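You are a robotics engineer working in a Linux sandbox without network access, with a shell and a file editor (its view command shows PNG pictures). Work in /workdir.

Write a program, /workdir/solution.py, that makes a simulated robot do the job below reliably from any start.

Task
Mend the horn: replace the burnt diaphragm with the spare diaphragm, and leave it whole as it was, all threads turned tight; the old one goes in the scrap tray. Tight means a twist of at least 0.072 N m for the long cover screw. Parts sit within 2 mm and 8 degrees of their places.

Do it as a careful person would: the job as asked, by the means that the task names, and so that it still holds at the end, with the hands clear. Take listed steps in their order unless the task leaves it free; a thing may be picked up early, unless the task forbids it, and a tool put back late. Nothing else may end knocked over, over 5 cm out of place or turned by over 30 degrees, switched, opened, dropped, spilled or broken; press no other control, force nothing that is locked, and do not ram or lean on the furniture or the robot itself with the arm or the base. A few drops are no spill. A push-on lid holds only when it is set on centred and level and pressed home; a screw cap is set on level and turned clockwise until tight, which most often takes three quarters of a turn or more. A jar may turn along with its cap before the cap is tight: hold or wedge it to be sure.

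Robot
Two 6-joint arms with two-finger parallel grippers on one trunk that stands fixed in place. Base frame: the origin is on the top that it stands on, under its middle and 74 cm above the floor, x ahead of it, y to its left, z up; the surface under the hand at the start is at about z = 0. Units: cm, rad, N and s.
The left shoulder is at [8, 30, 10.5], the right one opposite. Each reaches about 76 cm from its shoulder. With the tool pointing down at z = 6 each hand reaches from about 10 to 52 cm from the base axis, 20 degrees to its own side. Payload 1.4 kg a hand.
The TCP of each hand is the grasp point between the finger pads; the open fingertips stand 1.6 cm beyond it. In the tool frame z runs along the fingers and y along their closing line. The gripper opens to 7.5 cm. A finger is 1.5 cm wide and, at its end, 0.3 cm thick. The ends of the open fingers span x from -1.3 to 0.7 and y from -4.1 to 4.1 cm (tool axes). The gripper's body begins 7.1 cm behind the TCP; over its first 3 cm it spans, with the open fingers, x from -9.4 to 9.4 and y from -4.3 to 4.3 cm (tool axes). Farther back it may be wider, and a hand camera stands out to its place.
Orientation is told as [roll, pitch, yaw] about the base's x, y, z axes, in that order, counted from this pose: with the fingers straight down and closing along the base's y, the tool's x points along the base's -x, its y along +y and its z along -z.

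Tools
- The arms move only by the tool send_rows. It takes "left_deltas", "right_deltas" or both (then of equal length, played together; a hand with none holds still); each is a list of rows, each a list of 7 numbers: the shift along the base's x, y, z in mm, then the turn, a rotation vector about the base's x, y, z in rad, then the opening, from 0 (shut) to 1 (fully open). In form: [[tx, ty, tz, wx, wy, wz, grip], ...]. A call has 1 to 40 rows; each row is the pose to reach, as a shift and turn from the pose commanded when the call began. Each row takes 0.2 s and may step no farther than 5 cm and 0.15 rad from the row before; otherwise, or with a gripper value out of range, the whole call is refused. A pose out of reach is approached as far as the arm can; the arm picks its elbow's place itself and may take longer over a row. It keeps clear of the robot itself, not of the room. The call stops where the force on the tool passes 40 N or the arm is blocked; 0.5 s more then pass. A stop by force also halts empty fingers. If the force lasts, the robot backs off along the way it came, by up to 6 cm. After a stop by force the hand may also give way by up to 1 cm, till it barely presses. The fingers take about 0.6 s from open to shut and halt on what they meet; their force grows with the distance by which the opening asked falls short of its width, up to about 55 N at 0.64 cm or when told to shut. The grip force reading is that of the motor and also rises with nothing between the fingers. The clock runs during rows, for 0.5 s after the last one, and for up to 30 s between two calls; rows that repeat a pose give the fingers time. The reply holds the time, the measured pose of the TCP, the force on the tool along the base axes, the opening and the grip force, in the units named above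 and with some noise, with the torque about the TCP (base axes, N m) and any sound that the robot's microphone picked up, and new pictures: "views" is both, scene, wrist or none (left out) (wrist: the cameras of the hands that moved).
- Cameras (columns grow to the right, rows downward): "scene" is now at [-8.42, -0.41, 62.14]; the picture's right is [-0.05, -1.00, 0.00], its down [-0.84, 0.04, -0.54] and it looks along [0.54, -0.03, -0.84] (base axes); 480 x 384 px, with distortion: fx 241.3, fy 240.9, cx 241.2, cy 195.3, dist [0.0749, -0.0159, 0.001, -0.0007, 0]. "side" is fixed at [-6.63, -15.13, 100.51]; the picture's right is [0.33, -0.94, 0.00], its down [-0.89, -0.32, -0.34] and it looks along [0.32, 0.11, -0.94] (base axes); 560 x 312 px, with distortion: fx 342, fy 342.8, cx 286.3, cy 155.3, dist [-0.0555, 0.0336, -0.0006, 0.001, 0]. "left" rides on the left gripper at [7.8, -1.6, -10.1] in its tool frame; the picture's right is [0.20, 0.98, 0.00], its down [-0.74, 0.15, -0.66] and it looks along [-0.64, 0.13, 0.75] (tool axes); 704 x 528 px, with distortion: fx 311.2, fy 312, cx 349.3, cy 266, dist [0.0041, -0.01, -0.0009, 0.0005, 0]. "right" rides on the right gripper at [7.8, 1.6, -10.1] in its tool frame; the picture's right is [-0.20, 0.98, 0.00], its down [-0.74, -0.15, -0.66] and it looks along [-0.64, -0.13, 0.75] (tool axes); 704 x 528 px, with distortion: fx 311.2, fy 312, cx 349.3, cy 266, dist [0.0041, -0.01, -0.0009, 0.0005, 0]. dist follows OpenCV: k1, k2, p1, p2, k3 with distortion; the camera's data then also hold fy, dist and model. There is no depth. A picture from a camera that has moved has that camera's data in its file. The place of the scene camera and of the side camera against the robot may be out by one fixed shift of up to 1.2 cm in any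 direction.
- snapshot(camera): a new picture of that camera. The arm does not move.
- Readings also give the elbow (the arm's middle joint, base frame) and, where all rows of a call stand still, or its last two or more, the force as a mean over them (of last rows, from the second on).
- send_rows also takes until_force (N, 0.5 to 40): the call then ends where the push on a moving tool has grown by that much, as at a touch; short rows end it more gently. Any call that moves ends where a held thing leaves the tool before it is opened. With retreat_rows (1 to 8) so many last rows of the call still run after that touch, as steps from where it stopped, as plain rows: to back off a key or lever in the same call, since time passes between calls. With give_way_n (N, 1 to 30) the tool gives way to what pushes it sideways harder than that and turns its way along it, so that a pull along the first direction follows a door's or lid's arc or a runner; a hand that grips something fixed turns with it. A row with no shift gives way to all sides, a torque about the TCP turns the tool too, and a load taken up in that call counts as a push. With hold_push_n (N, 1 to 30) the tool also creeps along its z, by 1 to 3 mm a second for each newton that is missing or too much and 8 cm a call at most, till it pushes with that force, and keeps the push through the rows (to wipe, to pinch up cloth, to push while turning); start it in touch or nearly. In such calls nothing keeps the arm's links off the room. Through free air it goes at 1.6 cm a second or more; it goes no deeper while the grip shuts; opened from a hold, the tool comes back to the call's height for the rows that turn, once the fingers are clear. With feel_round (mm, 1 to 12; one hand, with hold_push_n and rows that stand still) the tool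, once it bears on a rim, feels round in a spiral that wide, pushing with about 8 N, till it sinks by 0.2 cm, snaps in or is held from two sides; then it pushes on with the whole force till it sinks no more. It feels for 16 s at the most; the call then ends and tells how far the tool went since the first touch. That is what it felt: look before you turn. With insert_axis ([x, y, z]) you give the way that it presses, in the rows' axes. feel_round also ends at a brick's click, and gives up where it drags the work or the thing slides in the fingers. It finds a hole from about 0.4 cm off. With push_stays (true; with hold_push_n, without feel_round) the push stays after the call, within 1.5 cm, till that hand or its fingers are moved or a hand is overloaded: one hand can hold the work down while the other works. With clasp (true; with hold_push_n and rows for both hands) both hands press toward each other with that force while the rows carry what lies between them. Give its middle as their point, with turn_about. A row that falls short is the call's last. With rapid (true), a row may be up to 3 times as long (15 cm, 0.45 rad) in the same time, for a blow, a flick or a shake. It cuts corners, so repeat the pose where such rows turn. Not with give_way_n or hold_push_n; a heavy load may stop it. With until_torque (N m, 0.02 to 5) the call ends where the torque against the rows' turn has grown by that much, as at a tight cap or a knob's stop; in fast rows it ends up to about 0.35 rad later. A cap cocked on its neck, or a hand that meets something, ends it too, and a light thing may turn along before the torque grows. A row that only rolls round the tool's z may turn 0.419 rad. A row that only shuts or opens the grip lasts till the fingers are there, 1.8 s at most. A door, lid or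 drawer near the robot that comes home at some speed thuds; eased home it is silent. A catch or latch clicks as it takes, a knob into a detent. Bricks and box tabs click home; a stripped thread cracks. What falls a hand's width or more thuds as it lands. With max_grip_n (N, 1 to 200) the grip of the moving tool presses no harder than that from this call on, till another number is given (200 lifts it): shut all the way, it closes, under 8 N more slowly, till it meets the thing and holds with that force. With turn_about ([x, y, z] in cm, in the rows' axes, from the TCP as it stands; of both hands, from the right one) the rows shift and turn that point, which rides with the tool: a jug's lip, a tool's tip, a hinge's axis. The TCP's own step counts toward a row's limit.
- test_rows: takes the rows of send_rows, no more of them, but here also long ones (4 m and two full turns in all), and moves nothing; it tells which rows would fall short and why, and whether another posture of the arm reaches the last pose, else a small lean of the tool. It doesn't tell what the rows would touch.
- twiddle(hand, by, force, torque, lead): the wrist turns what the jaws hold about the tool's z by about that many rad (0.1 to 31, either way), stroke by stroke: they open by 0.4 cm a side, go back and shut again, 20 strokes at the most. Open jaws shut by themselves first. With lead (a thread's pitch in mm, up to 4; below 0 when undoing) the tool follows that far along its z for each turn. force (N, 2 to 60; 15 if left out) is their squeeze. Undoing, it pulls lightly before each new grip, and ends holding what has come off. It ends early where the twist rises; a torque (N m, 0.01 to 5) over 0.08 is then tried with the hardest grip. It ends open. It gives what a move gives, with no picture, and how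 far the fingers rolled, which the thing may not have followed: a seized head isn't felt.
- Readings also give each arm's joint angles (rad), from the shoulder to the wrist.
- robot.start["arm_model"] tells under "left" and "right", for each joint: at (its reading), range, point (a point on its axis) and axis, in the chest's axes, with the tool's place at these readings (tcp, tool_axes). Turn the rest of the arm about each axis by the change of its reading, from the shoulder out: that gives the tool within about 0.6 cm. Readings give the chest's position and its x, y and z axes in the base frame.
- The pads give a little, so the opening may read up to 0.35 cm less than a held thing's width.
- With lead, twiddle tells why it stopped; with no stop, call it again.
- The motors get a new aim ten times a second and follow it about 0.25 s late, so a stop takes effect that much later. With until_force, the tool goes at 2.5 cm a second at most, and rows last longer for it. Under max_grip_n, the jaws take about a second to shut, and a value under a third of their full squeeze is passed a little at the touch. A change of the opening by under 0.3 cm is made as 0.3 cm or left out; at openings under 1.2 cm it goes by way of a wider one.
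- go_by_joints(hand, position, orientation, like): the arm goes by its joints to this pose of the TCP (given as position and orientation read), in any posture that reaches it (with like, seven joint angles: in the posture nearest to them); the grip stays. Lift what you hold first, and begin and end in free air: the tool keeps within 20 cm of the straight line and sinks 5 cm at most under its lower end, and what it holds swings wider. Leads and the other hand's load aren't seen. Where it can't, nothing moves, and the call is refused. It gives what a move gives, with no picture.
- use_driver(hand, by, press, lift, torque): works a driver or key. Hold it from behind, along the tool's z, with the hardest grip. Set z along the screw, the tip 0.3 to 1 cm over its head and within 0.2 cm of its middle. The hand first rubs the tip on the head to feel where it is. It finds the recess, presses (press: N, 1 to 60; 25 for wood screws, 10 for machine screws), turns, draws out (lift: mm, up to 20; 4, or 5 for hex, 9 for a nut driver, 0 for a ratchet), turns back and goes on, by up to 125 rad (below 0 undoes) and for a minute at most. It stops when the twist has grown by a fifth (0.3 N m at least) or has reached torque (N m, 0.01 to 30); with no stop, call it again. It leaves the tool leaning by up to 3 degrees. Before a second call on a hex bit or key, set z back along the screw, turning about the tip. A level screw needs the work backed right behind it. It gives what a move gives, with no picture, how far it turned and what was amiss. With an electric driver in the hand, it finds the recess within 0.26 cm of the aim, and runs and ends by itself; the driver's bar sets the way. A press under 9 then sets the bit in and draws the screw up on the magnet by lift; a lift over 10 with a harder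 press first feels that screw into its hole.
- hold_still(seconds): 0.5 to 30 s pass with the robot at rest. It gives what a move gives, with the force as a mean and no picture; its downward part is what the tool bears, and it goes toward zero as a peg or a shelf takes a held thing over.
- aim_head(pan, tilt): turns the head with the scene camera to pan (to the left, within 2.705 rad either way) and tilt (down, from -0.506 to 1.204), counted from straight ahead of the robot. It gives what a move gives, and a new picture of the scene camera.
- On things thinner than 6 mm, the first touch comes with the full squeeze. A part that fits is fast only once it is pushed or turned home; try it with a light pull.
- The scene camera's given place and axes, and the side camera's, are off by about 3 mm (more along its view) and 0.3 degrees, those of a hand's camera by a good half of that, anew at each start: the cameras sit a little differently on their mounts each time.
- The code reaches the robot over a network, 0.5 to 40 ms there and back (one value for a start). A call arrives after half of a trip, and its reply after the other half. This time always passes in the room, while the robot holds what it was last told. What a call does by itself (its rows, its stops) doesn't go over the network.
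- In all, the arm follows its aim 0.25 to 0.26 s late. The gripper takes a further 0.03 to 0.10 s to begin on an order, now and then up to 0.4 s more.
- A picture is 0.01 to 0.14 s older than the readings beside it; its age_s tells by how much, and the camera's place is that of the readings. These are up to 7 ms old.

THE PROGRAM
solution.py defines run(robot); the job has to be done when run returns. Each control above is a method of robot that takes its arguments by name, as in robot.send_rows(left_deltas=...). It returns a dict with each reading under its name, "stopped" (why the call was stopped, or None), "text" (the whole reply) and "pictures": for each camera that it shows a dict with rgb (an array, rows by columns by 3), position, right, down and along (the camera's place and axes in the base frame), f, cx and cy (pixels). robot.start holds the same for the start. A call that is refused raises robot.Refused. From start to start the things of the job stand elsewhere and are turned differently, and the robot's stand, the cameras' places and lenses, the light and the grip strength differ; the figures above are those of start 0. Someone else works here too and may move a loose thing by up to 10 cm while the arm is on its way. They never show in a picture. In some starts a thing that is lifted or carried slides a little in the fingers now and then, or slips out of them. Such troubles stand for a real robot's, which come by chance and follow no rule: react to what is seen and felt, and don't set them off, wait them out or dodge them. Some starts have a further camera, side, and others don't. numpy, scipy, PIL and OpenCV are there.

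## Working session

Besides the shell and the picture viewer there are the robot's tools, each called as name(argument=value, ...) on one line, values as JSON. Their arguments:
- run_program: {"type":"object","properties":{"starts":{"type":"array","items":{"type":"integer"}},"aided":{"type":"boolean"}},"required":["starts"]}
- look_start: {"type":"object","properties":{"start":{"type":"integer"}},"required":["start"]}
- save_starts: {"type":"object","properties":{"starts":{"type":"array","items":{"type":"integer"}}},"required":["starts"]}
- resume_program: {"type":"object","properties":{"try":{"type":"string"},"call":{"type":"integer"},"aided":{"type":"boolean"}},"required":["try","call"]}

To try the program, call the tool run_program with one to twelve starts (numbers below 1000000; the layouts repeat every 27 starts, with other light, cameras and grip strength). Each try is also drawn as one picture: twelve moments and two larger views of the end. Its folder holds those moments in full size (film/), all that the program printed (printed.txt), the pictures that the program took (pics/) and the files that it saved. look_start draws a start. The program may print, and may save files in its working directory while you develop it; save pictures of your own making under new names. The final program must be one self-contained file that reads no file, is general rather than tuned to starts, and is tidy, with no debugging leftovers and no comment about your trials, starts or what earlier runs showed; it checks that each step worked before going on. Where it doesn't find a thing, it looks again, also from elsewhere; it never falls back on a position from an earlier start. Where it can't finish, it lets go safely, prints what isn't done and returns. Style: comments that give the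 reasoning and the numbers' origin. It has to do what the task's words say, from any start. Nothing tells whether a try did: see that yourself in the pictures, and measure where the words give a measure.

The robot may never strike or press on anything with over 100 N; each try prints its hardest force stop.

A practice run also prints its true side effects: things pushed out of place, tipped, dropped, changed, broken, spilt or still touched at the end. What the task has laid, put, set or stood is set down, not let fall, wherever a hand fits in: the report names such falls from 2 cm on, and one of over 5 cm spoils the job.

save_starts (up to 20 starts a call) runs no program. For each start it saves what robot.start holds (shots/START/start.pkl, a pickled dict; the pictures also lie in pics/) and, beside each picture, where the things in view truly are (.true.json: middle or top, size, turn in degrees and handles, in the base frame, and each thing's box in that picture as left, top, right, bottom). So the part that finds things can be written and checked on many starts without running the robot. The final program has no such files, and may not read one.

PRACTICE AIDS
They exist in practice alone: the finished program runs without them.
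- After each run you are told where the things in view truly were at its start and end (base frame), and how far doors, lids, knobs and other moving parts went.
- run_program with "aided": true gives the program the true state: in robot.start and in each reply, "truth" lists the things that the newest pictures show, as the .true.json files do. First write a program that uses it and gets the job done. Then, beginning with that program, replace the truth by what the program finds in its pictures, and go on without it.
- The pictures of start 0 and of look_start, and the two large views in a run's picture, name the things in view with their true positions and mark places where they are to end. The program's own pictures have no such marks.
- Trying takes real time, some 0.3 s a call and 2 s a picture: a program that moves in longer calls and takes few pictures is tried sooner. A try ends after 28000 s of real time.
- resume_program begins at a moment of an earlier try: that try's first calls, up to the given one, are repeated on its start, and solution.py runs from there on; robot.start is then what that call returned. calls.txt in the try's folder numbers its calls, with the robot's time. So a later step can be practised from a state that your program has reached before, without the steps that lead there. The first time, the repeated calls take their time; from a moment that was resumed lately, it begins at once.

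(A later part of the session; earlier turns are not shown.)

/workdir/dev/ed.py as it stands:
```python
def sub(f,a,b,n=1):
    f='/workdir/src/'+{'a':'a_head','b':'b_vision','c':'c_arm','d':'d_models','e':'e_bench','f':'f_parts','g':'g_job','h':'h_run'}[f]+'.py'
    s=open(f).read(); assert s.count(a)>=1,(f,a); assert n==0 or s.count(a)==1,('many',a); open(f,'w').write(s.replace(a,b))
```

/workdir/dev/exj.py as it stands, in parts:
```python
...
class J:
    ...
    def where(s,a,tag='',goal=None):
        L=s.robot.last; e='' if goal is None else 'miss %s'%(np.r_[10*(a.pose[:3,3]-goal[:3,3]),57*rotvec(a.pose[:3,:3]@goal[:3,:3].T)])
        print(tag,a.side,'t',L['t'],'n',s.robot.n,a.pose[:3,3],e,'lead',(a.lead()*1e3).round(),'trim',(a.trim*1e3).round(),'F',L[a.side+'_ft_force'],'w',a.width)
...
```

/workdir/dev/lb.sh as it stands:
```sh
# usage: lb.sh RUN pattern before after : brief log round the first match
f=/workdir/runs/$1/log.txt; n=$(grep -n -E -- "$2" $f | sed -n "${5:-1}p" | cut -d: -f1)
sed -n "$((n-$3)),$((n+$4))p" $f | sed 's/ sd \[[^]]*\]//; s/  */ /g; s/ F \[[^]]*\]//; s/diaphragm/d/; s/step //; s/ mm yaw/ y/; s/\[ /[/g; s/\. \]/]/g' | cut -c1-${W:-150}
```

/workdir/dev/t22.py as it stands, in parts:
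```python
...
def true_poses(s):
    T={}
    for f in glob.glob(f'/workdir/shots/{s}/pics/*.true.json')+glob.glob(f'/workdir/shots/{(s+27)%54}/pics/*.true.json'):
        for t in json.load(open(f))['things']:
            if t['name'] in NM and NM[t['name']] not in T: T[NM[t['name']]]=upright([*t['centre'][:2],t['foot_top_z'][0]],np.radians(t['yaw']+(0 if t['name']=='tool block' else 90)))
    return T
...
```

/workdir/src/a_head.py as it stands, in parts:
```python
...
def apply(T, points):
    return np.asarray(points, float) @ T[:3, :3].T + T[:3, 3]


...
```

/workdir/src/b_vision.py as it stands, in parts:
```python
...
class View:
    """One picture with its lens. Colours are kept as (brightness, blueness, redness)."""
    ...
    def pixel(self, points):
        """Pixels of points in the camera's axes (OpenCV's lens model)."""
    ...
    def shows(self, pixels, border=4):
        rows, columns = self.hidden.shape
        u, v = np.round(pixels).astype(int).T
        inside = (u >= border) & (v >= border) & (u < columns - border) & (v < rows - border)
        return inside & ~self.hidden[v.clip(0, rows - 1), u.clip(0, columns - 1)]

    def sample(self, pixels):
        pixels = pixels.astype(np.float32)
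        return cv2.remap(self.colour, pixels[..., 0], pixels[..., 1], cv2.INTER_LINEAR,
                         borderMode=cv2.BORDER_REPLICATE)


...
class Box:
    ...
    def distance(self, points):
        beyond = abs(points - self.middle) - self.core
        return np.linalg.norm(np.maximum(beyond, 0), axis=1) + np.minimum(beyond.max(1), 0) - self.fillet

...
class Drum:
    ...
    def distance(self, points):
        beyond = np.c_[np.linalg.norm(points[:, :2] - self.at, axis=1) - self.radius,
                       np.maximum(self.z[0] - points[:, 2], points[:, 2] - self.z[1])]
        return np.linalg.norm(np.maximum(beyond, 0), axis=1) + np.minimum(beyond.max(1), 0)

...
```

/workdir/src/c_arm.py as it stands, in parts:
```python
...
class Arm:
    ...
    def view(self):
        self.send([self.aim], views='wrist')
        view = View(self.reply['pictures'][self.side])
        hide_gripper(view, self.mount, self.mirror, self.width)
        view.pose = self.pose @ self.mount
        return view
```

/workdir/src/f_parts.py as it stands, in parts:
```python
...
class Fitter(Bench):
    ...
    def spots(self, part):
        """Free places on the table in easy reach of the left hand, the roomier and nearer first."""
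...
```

View /workdir/v/a.png

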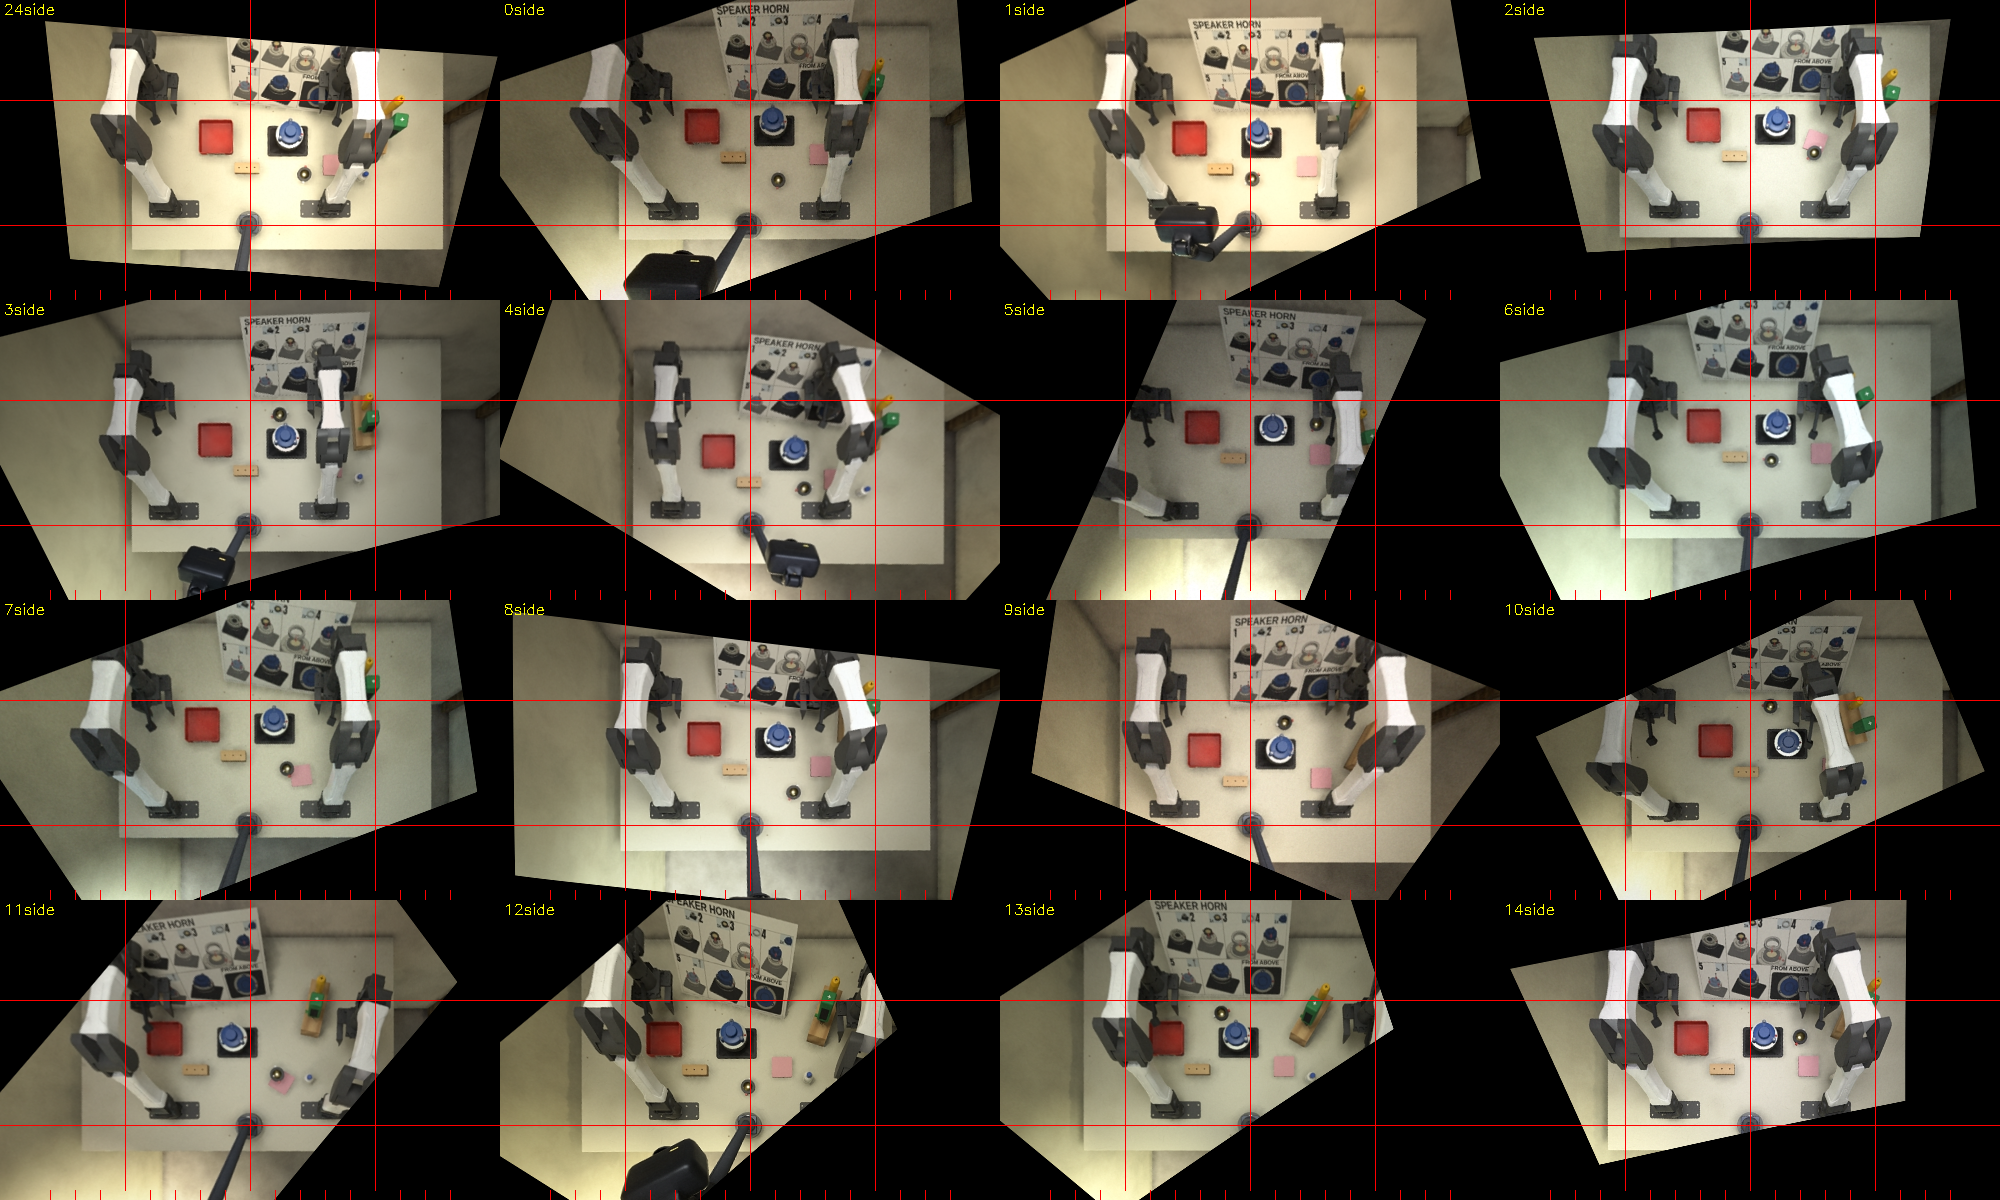

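```bash
cd /workdir; bash dev/lb.sh 057_start25 "slipped" 3 45 | cut -c1-150 | grep -v "left.grip\|##" | head -70; ls runs/057_start25/pics | grep scene.png; cat dev/exp_cov.py; cat dev/dryall.sh; cat dev/dry.py
```

```text
 > line_up(ring) #303 t537
 !! STOPPED 304 send_rows stopped in row 16 (left hand): the held thing left the tool; the commanded pose is now the measured one
the ring slipped out of the left hand; looking for it
> recover(ring) #304 t541
 = left.dip(3) 0.14 at [37.44 -8.69 19.41] w 7.46 calls 3
 > inspect(ring, left) #308 t546
 > hunt(ring) #308 t546
 > overview() #308 t546
 = search(view, ring) True [42.35 -25.95 0] yaw -0 ERR [-1.5 -4.5 -0.5] y 105 tilt 180
 > hunt(ring) #312 t560
 > overview() #312 t560
 = search(view, ring) False 
 . 315 l horn 0.93/188 [-1.3 -0.4 -5.4 0.3 0.2 -0.1] ERR [3.2 1.7 -0.5] y -0 tilt 0
 = search(view, ring) False 
 . 317 l horn 0.94/216 [4.6 6.5 -5. 0.4 -0. 0.6] 
 = search(view, ring) False 
 X 319 l horn 0.00/0 [0. 0. 0. 0. 0. 0.] 
 = search(view, ring) False 
 > inspect(horn, left) #319 t576
 . 321 l horn 0.99/227 [-3.1 -3.3 2.6 -0.4 0.1 -0.1] ERR [3. 0.7 -0.6] y -0 tilt 0
 . 322 l ring 0.89/117 [-2.3 3. -6.7 0.1 -0. 5.7] ERR [-45.9 158.9 82.7] y 111 tilt 180
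> inspect(horn, left) #322 t584
 . 323 l horn 0.99/223 [-0. -0.1 0. -0.1 0.2 0.2] ERR [2.9 0.7 -0.6] y -0 tilt 0
> install(ring) #323 t585
 > pick(ring, left h-0.90 t0.60) #323 t585
 . 326 l horn 1.00/108 [0.4 0. 0.8 -0.2 -0. 0] ERR [2.8 0.7 -0.6] y -0 tilt 0
 . 326 l ring 0.64/71 [2.7 -3.4 -2.3 0.1 0.4 -7] ERR [-43.1 155.7 80.4] y 104 tilt 180
 . 328 l horn 0.98/165 [-0.4 0. -0.7 0. 0.1 -0] ERR [2.8 0.6 -0.6] y -0 tilt 0
 . 328 l ring 0.79/72 [-0.2 -0. -0.1 -0. 0.1 -0] ERR [-43.2 155.7 80.4] y 104 tilt 180
 . 330 l horn 0.99/174 [0.2 -0.2 -0. -0. 0. 0] ERR [2.9 0.5 -0.6] y -0 tilt 0
 . 330 l ring 0.81/69 [0.1 -0.2 -0. -0. 0.1 -0.2] ERR [-43.2 155.6 80.4] y 103 tilt 180
 = left.settle([37.8 -9.4 10.33], (0.15,0.15,0.10), 0.03) True at [37.79 -9.38 10.26] w 7.46 calls 1
 = left.dip(3) 0.11 at [37.78 -9.38 13.21] w 5.46 calls 3
 . 338 l ring 0.41/77 [-0.1 0.9 -0.4 1.5 1. -0] ERR [-42.7 155.6 109.5] y 103 tilt 180
 . 338 l horn 0.96/132 [-0.1 -0.3 0.6 -0.1 0. -0.1] ERR [2.9 0.5 -0.6] y -0 tilt 0
 < pick True
 > seat(ring) #338 t607
 > line_up(ring) #338 t607
 . 340 l ring 0.42/80 [-0. 0.1 -0. 0.1 0. 0] ERR [-46.1 157.1 135.1] y 105 tilt 180
 . 340 l horn 1.00/103 [0.1 0.1 0.1 -0.1 0. 0] ERR [2.9 0.5 -0.6] y -0 tilt 0
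 . 342 l ring 0.40/76 [-0.2 0.2 -0.1 0.3 0.2 0] ERR [-45.6 155.8 117.1] y 105 tilt 180
 . 342 l horn 1.00/125 [0.6 0.7 -0.8 0. 0.1 0] ERR [2.9 0.6 -0.6] y -0 tilt 0
 . 344 l ring 0.34/61 [-0.4 0.5 -1. 1.6 1.6 -0] ERR [-45.2 157.1 92.6] y 105 tilt 180
 . 344 l horn 0.97/177 [0.3 0.4 -0.2 0. 0.1 0] ERR [2.9 0.6 -0.6] y -0 tilt 0
 = left.settle([37.62 -9.32 11.79], (0.06,0.06,0.12), 0.01, [0.9 0.05 2.23]) True at [37.62 -9.34 11.75] w 5.46 calls 3
000_scene.png
012_scene.png
355_scene.png
356_scene.png
423_scene.png
425_scene.png
from harness import *
def tr(L):
    T=L.get('truth') or []; C=[t for t in T if 'blue' in t['name']]; S=[t for t in T if t['name']=='long cover screw']
    return ('cover %s t%s y%.0f | '%(C[0]['centre'],C[0].get('tilt'),C[0]['yaw']) if C else '')+' '.join('%s t%s y%.0f'%(t['centre'],t.get('tilt'),t['yaw']) for t in S)
def setup(robot,run,state,n):
    job=load(robot,f'/workdir/runs/{run}/{state}'); D={d['n']:d for d in map(json.loads,open(f'/workdir/runs/{run}/sends.jsonl'))}; d=D[n]
    a=job.left; a.q=np.array(d['q']); a.aim=np.array(d['aims'][-1]); a.trim=np.array(d['trim']); a.slack[0]=d['slack']; a.opening=0; job.robot.n=n; a.errors=np.array(d['err'])
    a.forces['weight']=(np.array([2.01,.06,4.]),.9*UP)
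    return job,a,D
P=np.array([2.01,.06,4.])
def look(job,tag): job.left.send([job.left.aim],views='wrist'); print(tag,apply(job.left.pose,P),tr(job.robot.last))
def quiet(f,*a,**k):
    with contextlib.redirect_stdout(None): return f(*a,**k)
def plunge(a,d,rows=1):
    aim=a.rest()+SHOULDER*(np.sign(d)*a.PLAY[1]+d/abs(a.lever(a.q,P)))
    a.send(list(np.linspace(a.aim,aim,rows+1)[1:])+[aim])
def run(robot):
    job,a,D=setup(robot,'038_start5','s9.pkl',380)
    T0=shift(0,.12,.1)@a.pose
    for off in ((.2,0),(-.2,0),(0,.2),(0,-.2),(.3,0),(0,.3)):
        quiet(a.settle,shift(*off)@T0,(.05,.05,.15),.012,P,5); look(job,off)
        plunge(a,1.2); look(job,'   down')
        plunge(a,-1.8); look(job,'   up')
cd /workdir/dev; (timeout 550 python dry.py $(seq 0 13) > /tmp/d1.txt 2>&1 &  timeout 550 python dry.py $(seq 14 26) > /tmp/d2.txt 2>&1; wait); cat /tmp/d1.txt /tmp/d2.txt | cut -c1-420
# dry run of the planning with ideal joints and perfect sight
import lib
from lib import *
from t22 import true_poses
Arm.PLAY=np.zeros(6); Arm.STIFFNESS=np.ones(6)*1e12
def send(a,aims,**o):
    a.nrows=getattr(a,'nrows',0)+len(aims); a.q=np.array(aims[-1]); a.aim=a.q.copy(); a.reply={'stopped':None,'text':'click'}
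    a.width=a.opening*7.5
    if a.opening==0:
        P=apply(a.pose,PINCH)
        for t in JOB.known():
            if t.name in PARTS and np.linalg.norm(P-apply(t.pose,PARTS[t.name].grip*UP))<.2: a.width=PARTS[t.name].width
        if np.linalg.norm(a.pose[:3,3]-apply(JOB.driver.pose,HOLD[:3,3]))<.5: a.width=4.16
    return True
Arm.send=send
Arm.permits=lambda a,goal: np.linalg.norm(goal[:2,3]-a.points[0,:2])>19 or goal[:2,2]@[np.cos(heading_of(goal)),np.sin(heading_of(goal))]<-.25 and heading_of(goal)<0
class Dry(Job):
    def picture(s,arm): return None
    def overview(s):
        for arm in s.arms: s.travel(arm,arm.folded(-.8*arm.mirror))
    def fit(s,*a,**k): return True
    def search(s,v,t):
        if not t.found:
            if t.name not in s.T: return False
            t.put(s.T[t.name],np.zeros(6))
        return True
    def drives_in(s): s.n=getattr(s,'n',0)+1; return s.n>1
    def run_driver(s,*a): return True
    def on_screw(s,*a): return True
    def pick(s,part,grip):
        arm=grip.arm; P=part.pose@grip.pose; s.notes.append('%s:%s h%.1f t%.1f sp%.1f'%(arm.side[0],part.name[:5],wrap(np.arctan2(-P[0,1],P[1,1])-arm.bearing(P[:3,3])),np.arccos(-P[2,2]),s.space(part,grip,part.pose)) if part.holder is None else '')
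        return Job.pick(s,part,grip)
    def set_down(s,arm,place): s.notes.append('>(%.0f,%.0f)'%tuple(place[:2,3])); Job.set_down(s,arm,place)
    def viewpoints(s,arm,thing):
        v=list(itertools.islice(Job.viewpoints(s,arm,thing),2))
        if len(v)<2: s.notes.append('[%d views %s %s]'%(len(v),arm.side[0],thing.name))
        return v
    def way(s,arm,stop):
        try: return Job.way(s,arm,stop)
        except GiveUp:
            if os.environ.get('DBG'):
                print('from',arm.q,arm.pose[:3,3],'to',stop,arm.truly(stop)[0][:3,3])
                for q in np.linspace(arm.q,stop,12):
                    sp=arm.spheres(q,arm.hand()); g={f'fix{k}':f.distance(sp[:,:3])-sp[:,3] for k,f in enumerate(FIXTURES)}
                    for t in s.known(arm.held): g[t.name]=np.min([x.distance(apply(inv(t.pose),sp[:,:3])) for x in t.solids],0)-sp[:,3]
                    g['table']=sp[:,2]-sp[:,3]
                    n=min(g,key=lambda n:g[n].min()); print(s.room(arm,[q]),n,g[n].min().round(1),g[n].argmin(),len(sp),sp[g[n].argmin()])
            raise
    def watchpoints(s,k):
        v=Job.watchpoints(s,k)
        if len(v)<2: s.notes.append('[%d watch %d]'%(len(v),k))
        return v
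for s in map(int,sys.argv[1:]):
    st=pickle.load(open(f'/workdir/shots/{s}/start.pkl','rb')); JOB=j=Dry(Fake(st)); j.T=true_poses(s); j.notes=[]; t0=time.time()
    if 'bottle' not in j.T: j.T['bottle']=j.T['horn']@shift(-14.5,-28)
    for name,step in j.steps():
        try: step()
        except GiveUp as e:
            import traceback
            j.notes.append('FAIL %s: %s %s'%(name,e,[f.name for f in traceback.extract_tb(e.__traceback__)][1:])); break
    print(s,'%.0fs rows %d'%(time.time()-t0,j.left.nrows+j.right.nrows),' '.join(n for n in j.notes if n),flush=True)
```

```bash
cd /workdir/dev; cat ed.py; cat > /tmp/e2.py <<'E'
from ed import sub
# wall
sub('e','''LEAFLET_FACE = np.array([-.85, 0, .53])         # the leaflet leans back by a little over 30 degrees
''','''LEAFLET_FACE = np.array([-.85, 0, .53])         # the leaflet leans back by a little over 30 degrees
TABLE_END, WALL = 47, 52                        # how near on the left these are at worst, by the robot's stand
''')
sub('e','''        gaps = [points[:, 2], (points - [self.back, 0, 0]) @ LEAFLET_FACE]''','''        gaps = [points[:, 2], WALL - points[:, 1], (points - [self.back, 0, 0]) @ LEAFLET_FACE]''')
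sub('f','''        gaps = [solid.distance(spots) for solid in FIXTURES]
''','''        gaps = [TABLE_END - spots[:, 1], *(solid.distance(spots) for solid in FIXTURES)]
''')
sub('f','''        # The table ends beyond y = 50.
        usable = (free > 1.5) & (spots[:, 0] < self.back - 6) & (spots[:, 1] < 50)
''','''        usable = (free > 1.5) & (spots[:, 0] < self.back - 6)
''')
E
PYTHONPATH=. python /tmp/e2.py; bash dryall.sh
```

```text
def sub(f,a,b,n=1):
    f='/workdir/src/'+{'a':'a_head','b':'b_vision','c':'c_arm','d':'d_models','e':'e_bench','f':'f_parts','g':'g_job','h':'h_run'}[f]+'.py'
    s=open(f).read(); assert s.count(a)>=1,(f,a); assert n==0 or s.count(a)==1,('many',a); open(f,'w').write(s.replace(a,b))
0 6s rows 1792 >(40,33) >(25,-7) >(39,18) l:spare h-1.3 t0.6 sp2.4 l:ring h0.0 t0.6 sp2.1 l:cover h0.0 t0.6 sp4.3
1 7s rows 1924 r:spare h0.2 t0.3 sp2.7 >(18,-2) >(31,38) >(17,-10) >(34,23) l:spare h0.0 t0.6 sp2.4 l:ring h-0.0 t0.6 sp2.1 l:cover h0.0 t0.6 sp4.3
2 8s rows 1928 r:spare h-0.6 t0.6 sp2.1 >(23,-13) >(40,33) >(12,-7) >(39,18) l:spare h0.0 t0.6 sp2.4 l:ring h-0.0 t0.6 sp2.1 l:cover h-0.0 t0.6 sp4.3
3 8s rows 1897 r:spare h-1.0 t0.1 sp1.8 >(17,-10) >(35,-0) >(36,27) >(34,13) l:spare h0.0 t0.6 sp2.4 l:ring h0.0 t0.6 sp2.1 l:cover h0.0 t0.6 sp2.7
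4 9s rows 2083 [0 views r spare diaphragm] l:spare h-0.8 t0.6 sp1.0 >(31,38) >(32,27) >(17,-10) >(29,13) l:spare h-0.4 t0.6 sp2.1 l:ring h0.2 t0.6 sp2.1 l:cover h0.0 t0.6 sp4.3
5 8s rows 1936 r:spare h0.1 t0.3 sp2.7 >(23,-13) >(40,33) >(12,-7) >(39,18) l:spare h0.0 t0.6 sp2.4 l:ring h-0.0 t0.6 sp2.1 l:cover h-0.0 t0.6 sp4.3
6 7s rows 1993 l:spare h-1.5 t0.3 sp2.2 >(21,-9) >(40,33) >(12,-7) >(39,18) l:spare h0.0 t0.6 sp2.4 l:ring h-0.0 t0.6 sp2.1 l:cover h-0.0 t0.6 sp4.3
7 6s rows 1826 >(40,33) >(30,40) >(39,18) l:spare h-1.0 t0.6 sp2.2 l:ring h-0.0 t0.6 sp2.1 l:cover h0.0 t0.6 sp4.3
8 8s rows 2046 l:spare h-1.5 t0.3 sp1.4 >(17,-10) >(31,35) >(35,6) >(34,18) l:spare h0.0 t0.6 sp2.4 l:ring h-0.7 t0.6 sp1.5 l:cover h-0.0 t0.6 sp4.3
9 7s rows 1946 r:spare h1.2 t0.6 sp2.1 >(38,3) [1 views r tool block] >(12,-7) >(32,33) >(29,18) l:spare h0.2 t0.6 sp2.2 l:ring h-0.0 t0.6 sp2.1 l:cover h-0.0 t0.6 sp2.3
10 5s rows 1889 r:spare h-1.3 t0.3 sp2.5 >(17,-10) >(35,-0) >(36,27) >(34,13) l:spare h0.0 t0.6 sp2.4 l:ring h0.0 t0.6 sp2.1 l:cover h0.0 t0.6 sp2.7
11 2s rows 684 r:spare h0.1 t0.3 sp2.7 >(17,2) FAIL take off the cover: there is no room to move the cover ['open_horn', 'handle', 'persist', 'park_part', 'waiting_place']
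12 3s rows 702 l:spare h-1.3 t0.1 sp2.8 >(14,1) FAIL take off the cover: there is no room to move the cover ['open_horn', 'handle', 'persist', 'park_part', 'waiting_place']
13 7s rows 1870 >(18,7) >(12,-7) >(34,33) l:spare h-0.3 t0.6 sp1.3 l:ring h-0.0 t0.6 sp2.1 l:cover h-0.2 t0.6 sp2.1
14 7s rows 1929 r:spare h-0.0 t0.3 sp2.7 >(17,-10) >(31,38) >(21,-0) >(34,23) l:spare h0.0 t0.6 sp2.4 l:ring h-0.0 t0.6 sp2.1 l:cover h-0.0 t0.6 sp4.3
15 12s rows 1971 r:spare h0.5 t0.3 sp2.4 >(18,-2) >(31,38) >(17,-10) >(34,23) l:spare h0.5 t0.6 sp2.4 l:ring h0.0 t0.6 sp2.1 l:cover h0.0 t0.6 sp4.3
16 8s rows 1953 r:spare h-0.6 t0.1 sp2.2 >(23,-13) >(40,33) >(12,-7) >(39,18) l:spare h0.0 t0.6 sp2.4 l:ring h-0.0 t0.6 sp2.1 l:cover h-0.0 t0.6 sp4.3
17 8s rows 1927 r:spare h-0.4 t0.3 sp2.2 >(17,-10) >(35,-0) >(36,27) >(34,13) l:spare h0.0 t0.6 sp2.4 l:ring h-0.0 t0.6 sp2.1 l:cover h-0.0 t0.6 sp2.7
18 9s rows 2038 l:spare h0.1 t0.3 sp2.5 >(15,-3) >(31,38) >(34,11) >(34,23) l:spare h-0.0 t0.6 sp2.4 l:ring h-0.9 t0.6 sp1.5 l:cover h0.0 t0.6 sp4.3
19 8s rows 2064 l:spare h1.4 t0.3 sp2.7 >(17,-10) >(40,33) >(30,40) >(39,18) l:spare h0.0 t0.6 sp2.4 l:ring h0.0 t0.6 sp2.1 l:cover h-0.0 t0.6 sp4.3
20 9s rows 1930 r:spare h0.1 t0.3 sp2.7 >(12,-7) >(31,35) >(30,6) >(29,18) l:spare h0.0 t0.6 sp2.4 l:ring h-0.6 t0.6 sp1.5 l:cover h0.0 t0.6 sp4.3
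21 6s rows 1815 >(40,33) >(30,40) >(39,18) l:spare h-0.5 t0.6 sp2.4 l:ring h0.0 t0.6 sp2.1 l:cover h0.0 t0.6 sp4.3
22 8s rows 1914 r:spare h0.1 t0.3 sp2.6 >(23,-13) >(40,33) >(12,-7) >(39,18) l:spare h0.0 t0.6 sp2.4 l:ring h-0.0 t0.6 sp2.1 l:cover h-0.0 t0.6 sp4.3
23 9s rows 2008 l:spare h1.5 t0.3 sp1.8 >(14,1) >(31,38) >(34,11) >(34,23) l:spare h-0.0 t0.6 sp2.4 l:ring h-0.9 t0.6 sp1.5 l:cover h0.0 t0.6 sp4.3
24 5s rows 1985 l:spare h0.4 t0.6 sp2.4 >(17,-10) >(35,-0) >(36,27) >(34,13) l:spare h0.0 t0.6 sp2.4 l:ring h-0.0 t0.6 sp2.1 l:cover h-0.0 t0.6 sp2.7
25 8s rows 2066 l:spare h1.4 t0.3 sp2.7 >(23,-13) >(40,33) >(12,-7) >(39,18) l:spare h0.0 t0.6 sp2.4 l:ring h-0.0 t0.6 sp2.1 l:cover h-0.0 t0.6 sp4.3
26 4s rows 1949 r:spare h-0.3 t0.3 sp2.2 >(17,-10) >(31,38) >(21,-0) >(34,23) l:spare h0.0 t0.6 sp2.4 l:ring h0.0 t0.6 sp2.1 l:cover h0.0 t0.6 sp4.3
```

```bash
cd /workdir/dev; cat runs 2>/dev/null; cat > t70.py <<'E'
from lib import *
from t22 import true_poses
import re
def load(f):
    m=json.load(open(f.replace('.png','.json'))); m['rgb']=cv2.imread(f)[:,:,::-1]; return m
def table_end(view):
    ys = np.arange(41, 75, .5)
    grid = np.moveaxis(np.array(np.meshgrid(np.arange(20, 66), ys, [0]))[..., 0], 0, -1)
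    pixels = view.pixel(apply(inv(view.pose), grid))
    shown = view.shows(pixels.reshape(-1, 2)).reshape(grid.shape[:2])
    shade = np.where(shown, np.log(view.sample(pixels)[..., 0] + 20), np.nan)
    steps = np.nan_to_num(shade[:-3] - shade[3:]).clip(-.3,.3).sum(1)/(np.sum(shown[:-3]&shown[3:],1)+5)
    k=steps.argmax(); far=np.where(abs(ys[:-3]-ys[k])>3,steps,0)
    return ys[k]+.75,steps[k],far.max(),ys[far.argmax()]
seen=set()
for r in sorted(glob.glob('/workdir/runs/0[45]*_start*')):
    s=int(r.split('start')[1]); fs=sorted(f for f in glob.glob(r+'/pics/*_scene.png') if '000_' not in f)
    if not fs or s in seen: continue
    seen.add(s); v=View(load(fs[0])); print(s,'true %.1f'%(true_poses(s)['horn'][1,3]+62),np.array(table_end(v)))
E
python t70.py
```

```text
11 true 67.0 [67.25  0.18  0.04 58.  ]
15 true 57.0 [58.25  0.27  0.02 48.  ]
32 true 52.0 [51.75  0.27  0.01 47.5 ]
36 true 52.0 [52.75  0.27  0.03 70.  ]
0 true 52.0 [52.75  0.27  0.02 48.  ]
12 true 67.0 [69.25  0.2   0.05 61.  ]
14 true 57.0 [57.25  0.27  0.03 71.5 ]
16 true 52.0 [52.75  0.25  0.01 48.  ]
8 true 52.0 [52.25  0.27  0.01 45.5 ]
17 true 47.0 [46.75  0.27  0.04 71.5 ]
19 true 52.0 [52.75  0.27  0.03 71.5 ]
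20 true 52.0 [52.75  0.27  0.01 48.5 ]
21 true 52.0 [52.25  0.26  0.01 73.  ]
22 true 52.0 [52.75  0.27  0.04 70.5 ]
24 true 47.0 [47.25  0.27  0.03 58.  ]
25 true 52.0 [52.25  0.27  0.02 59.5 ]
26 true 57.0 [57.25  0.27  0.01 45.  ]
```

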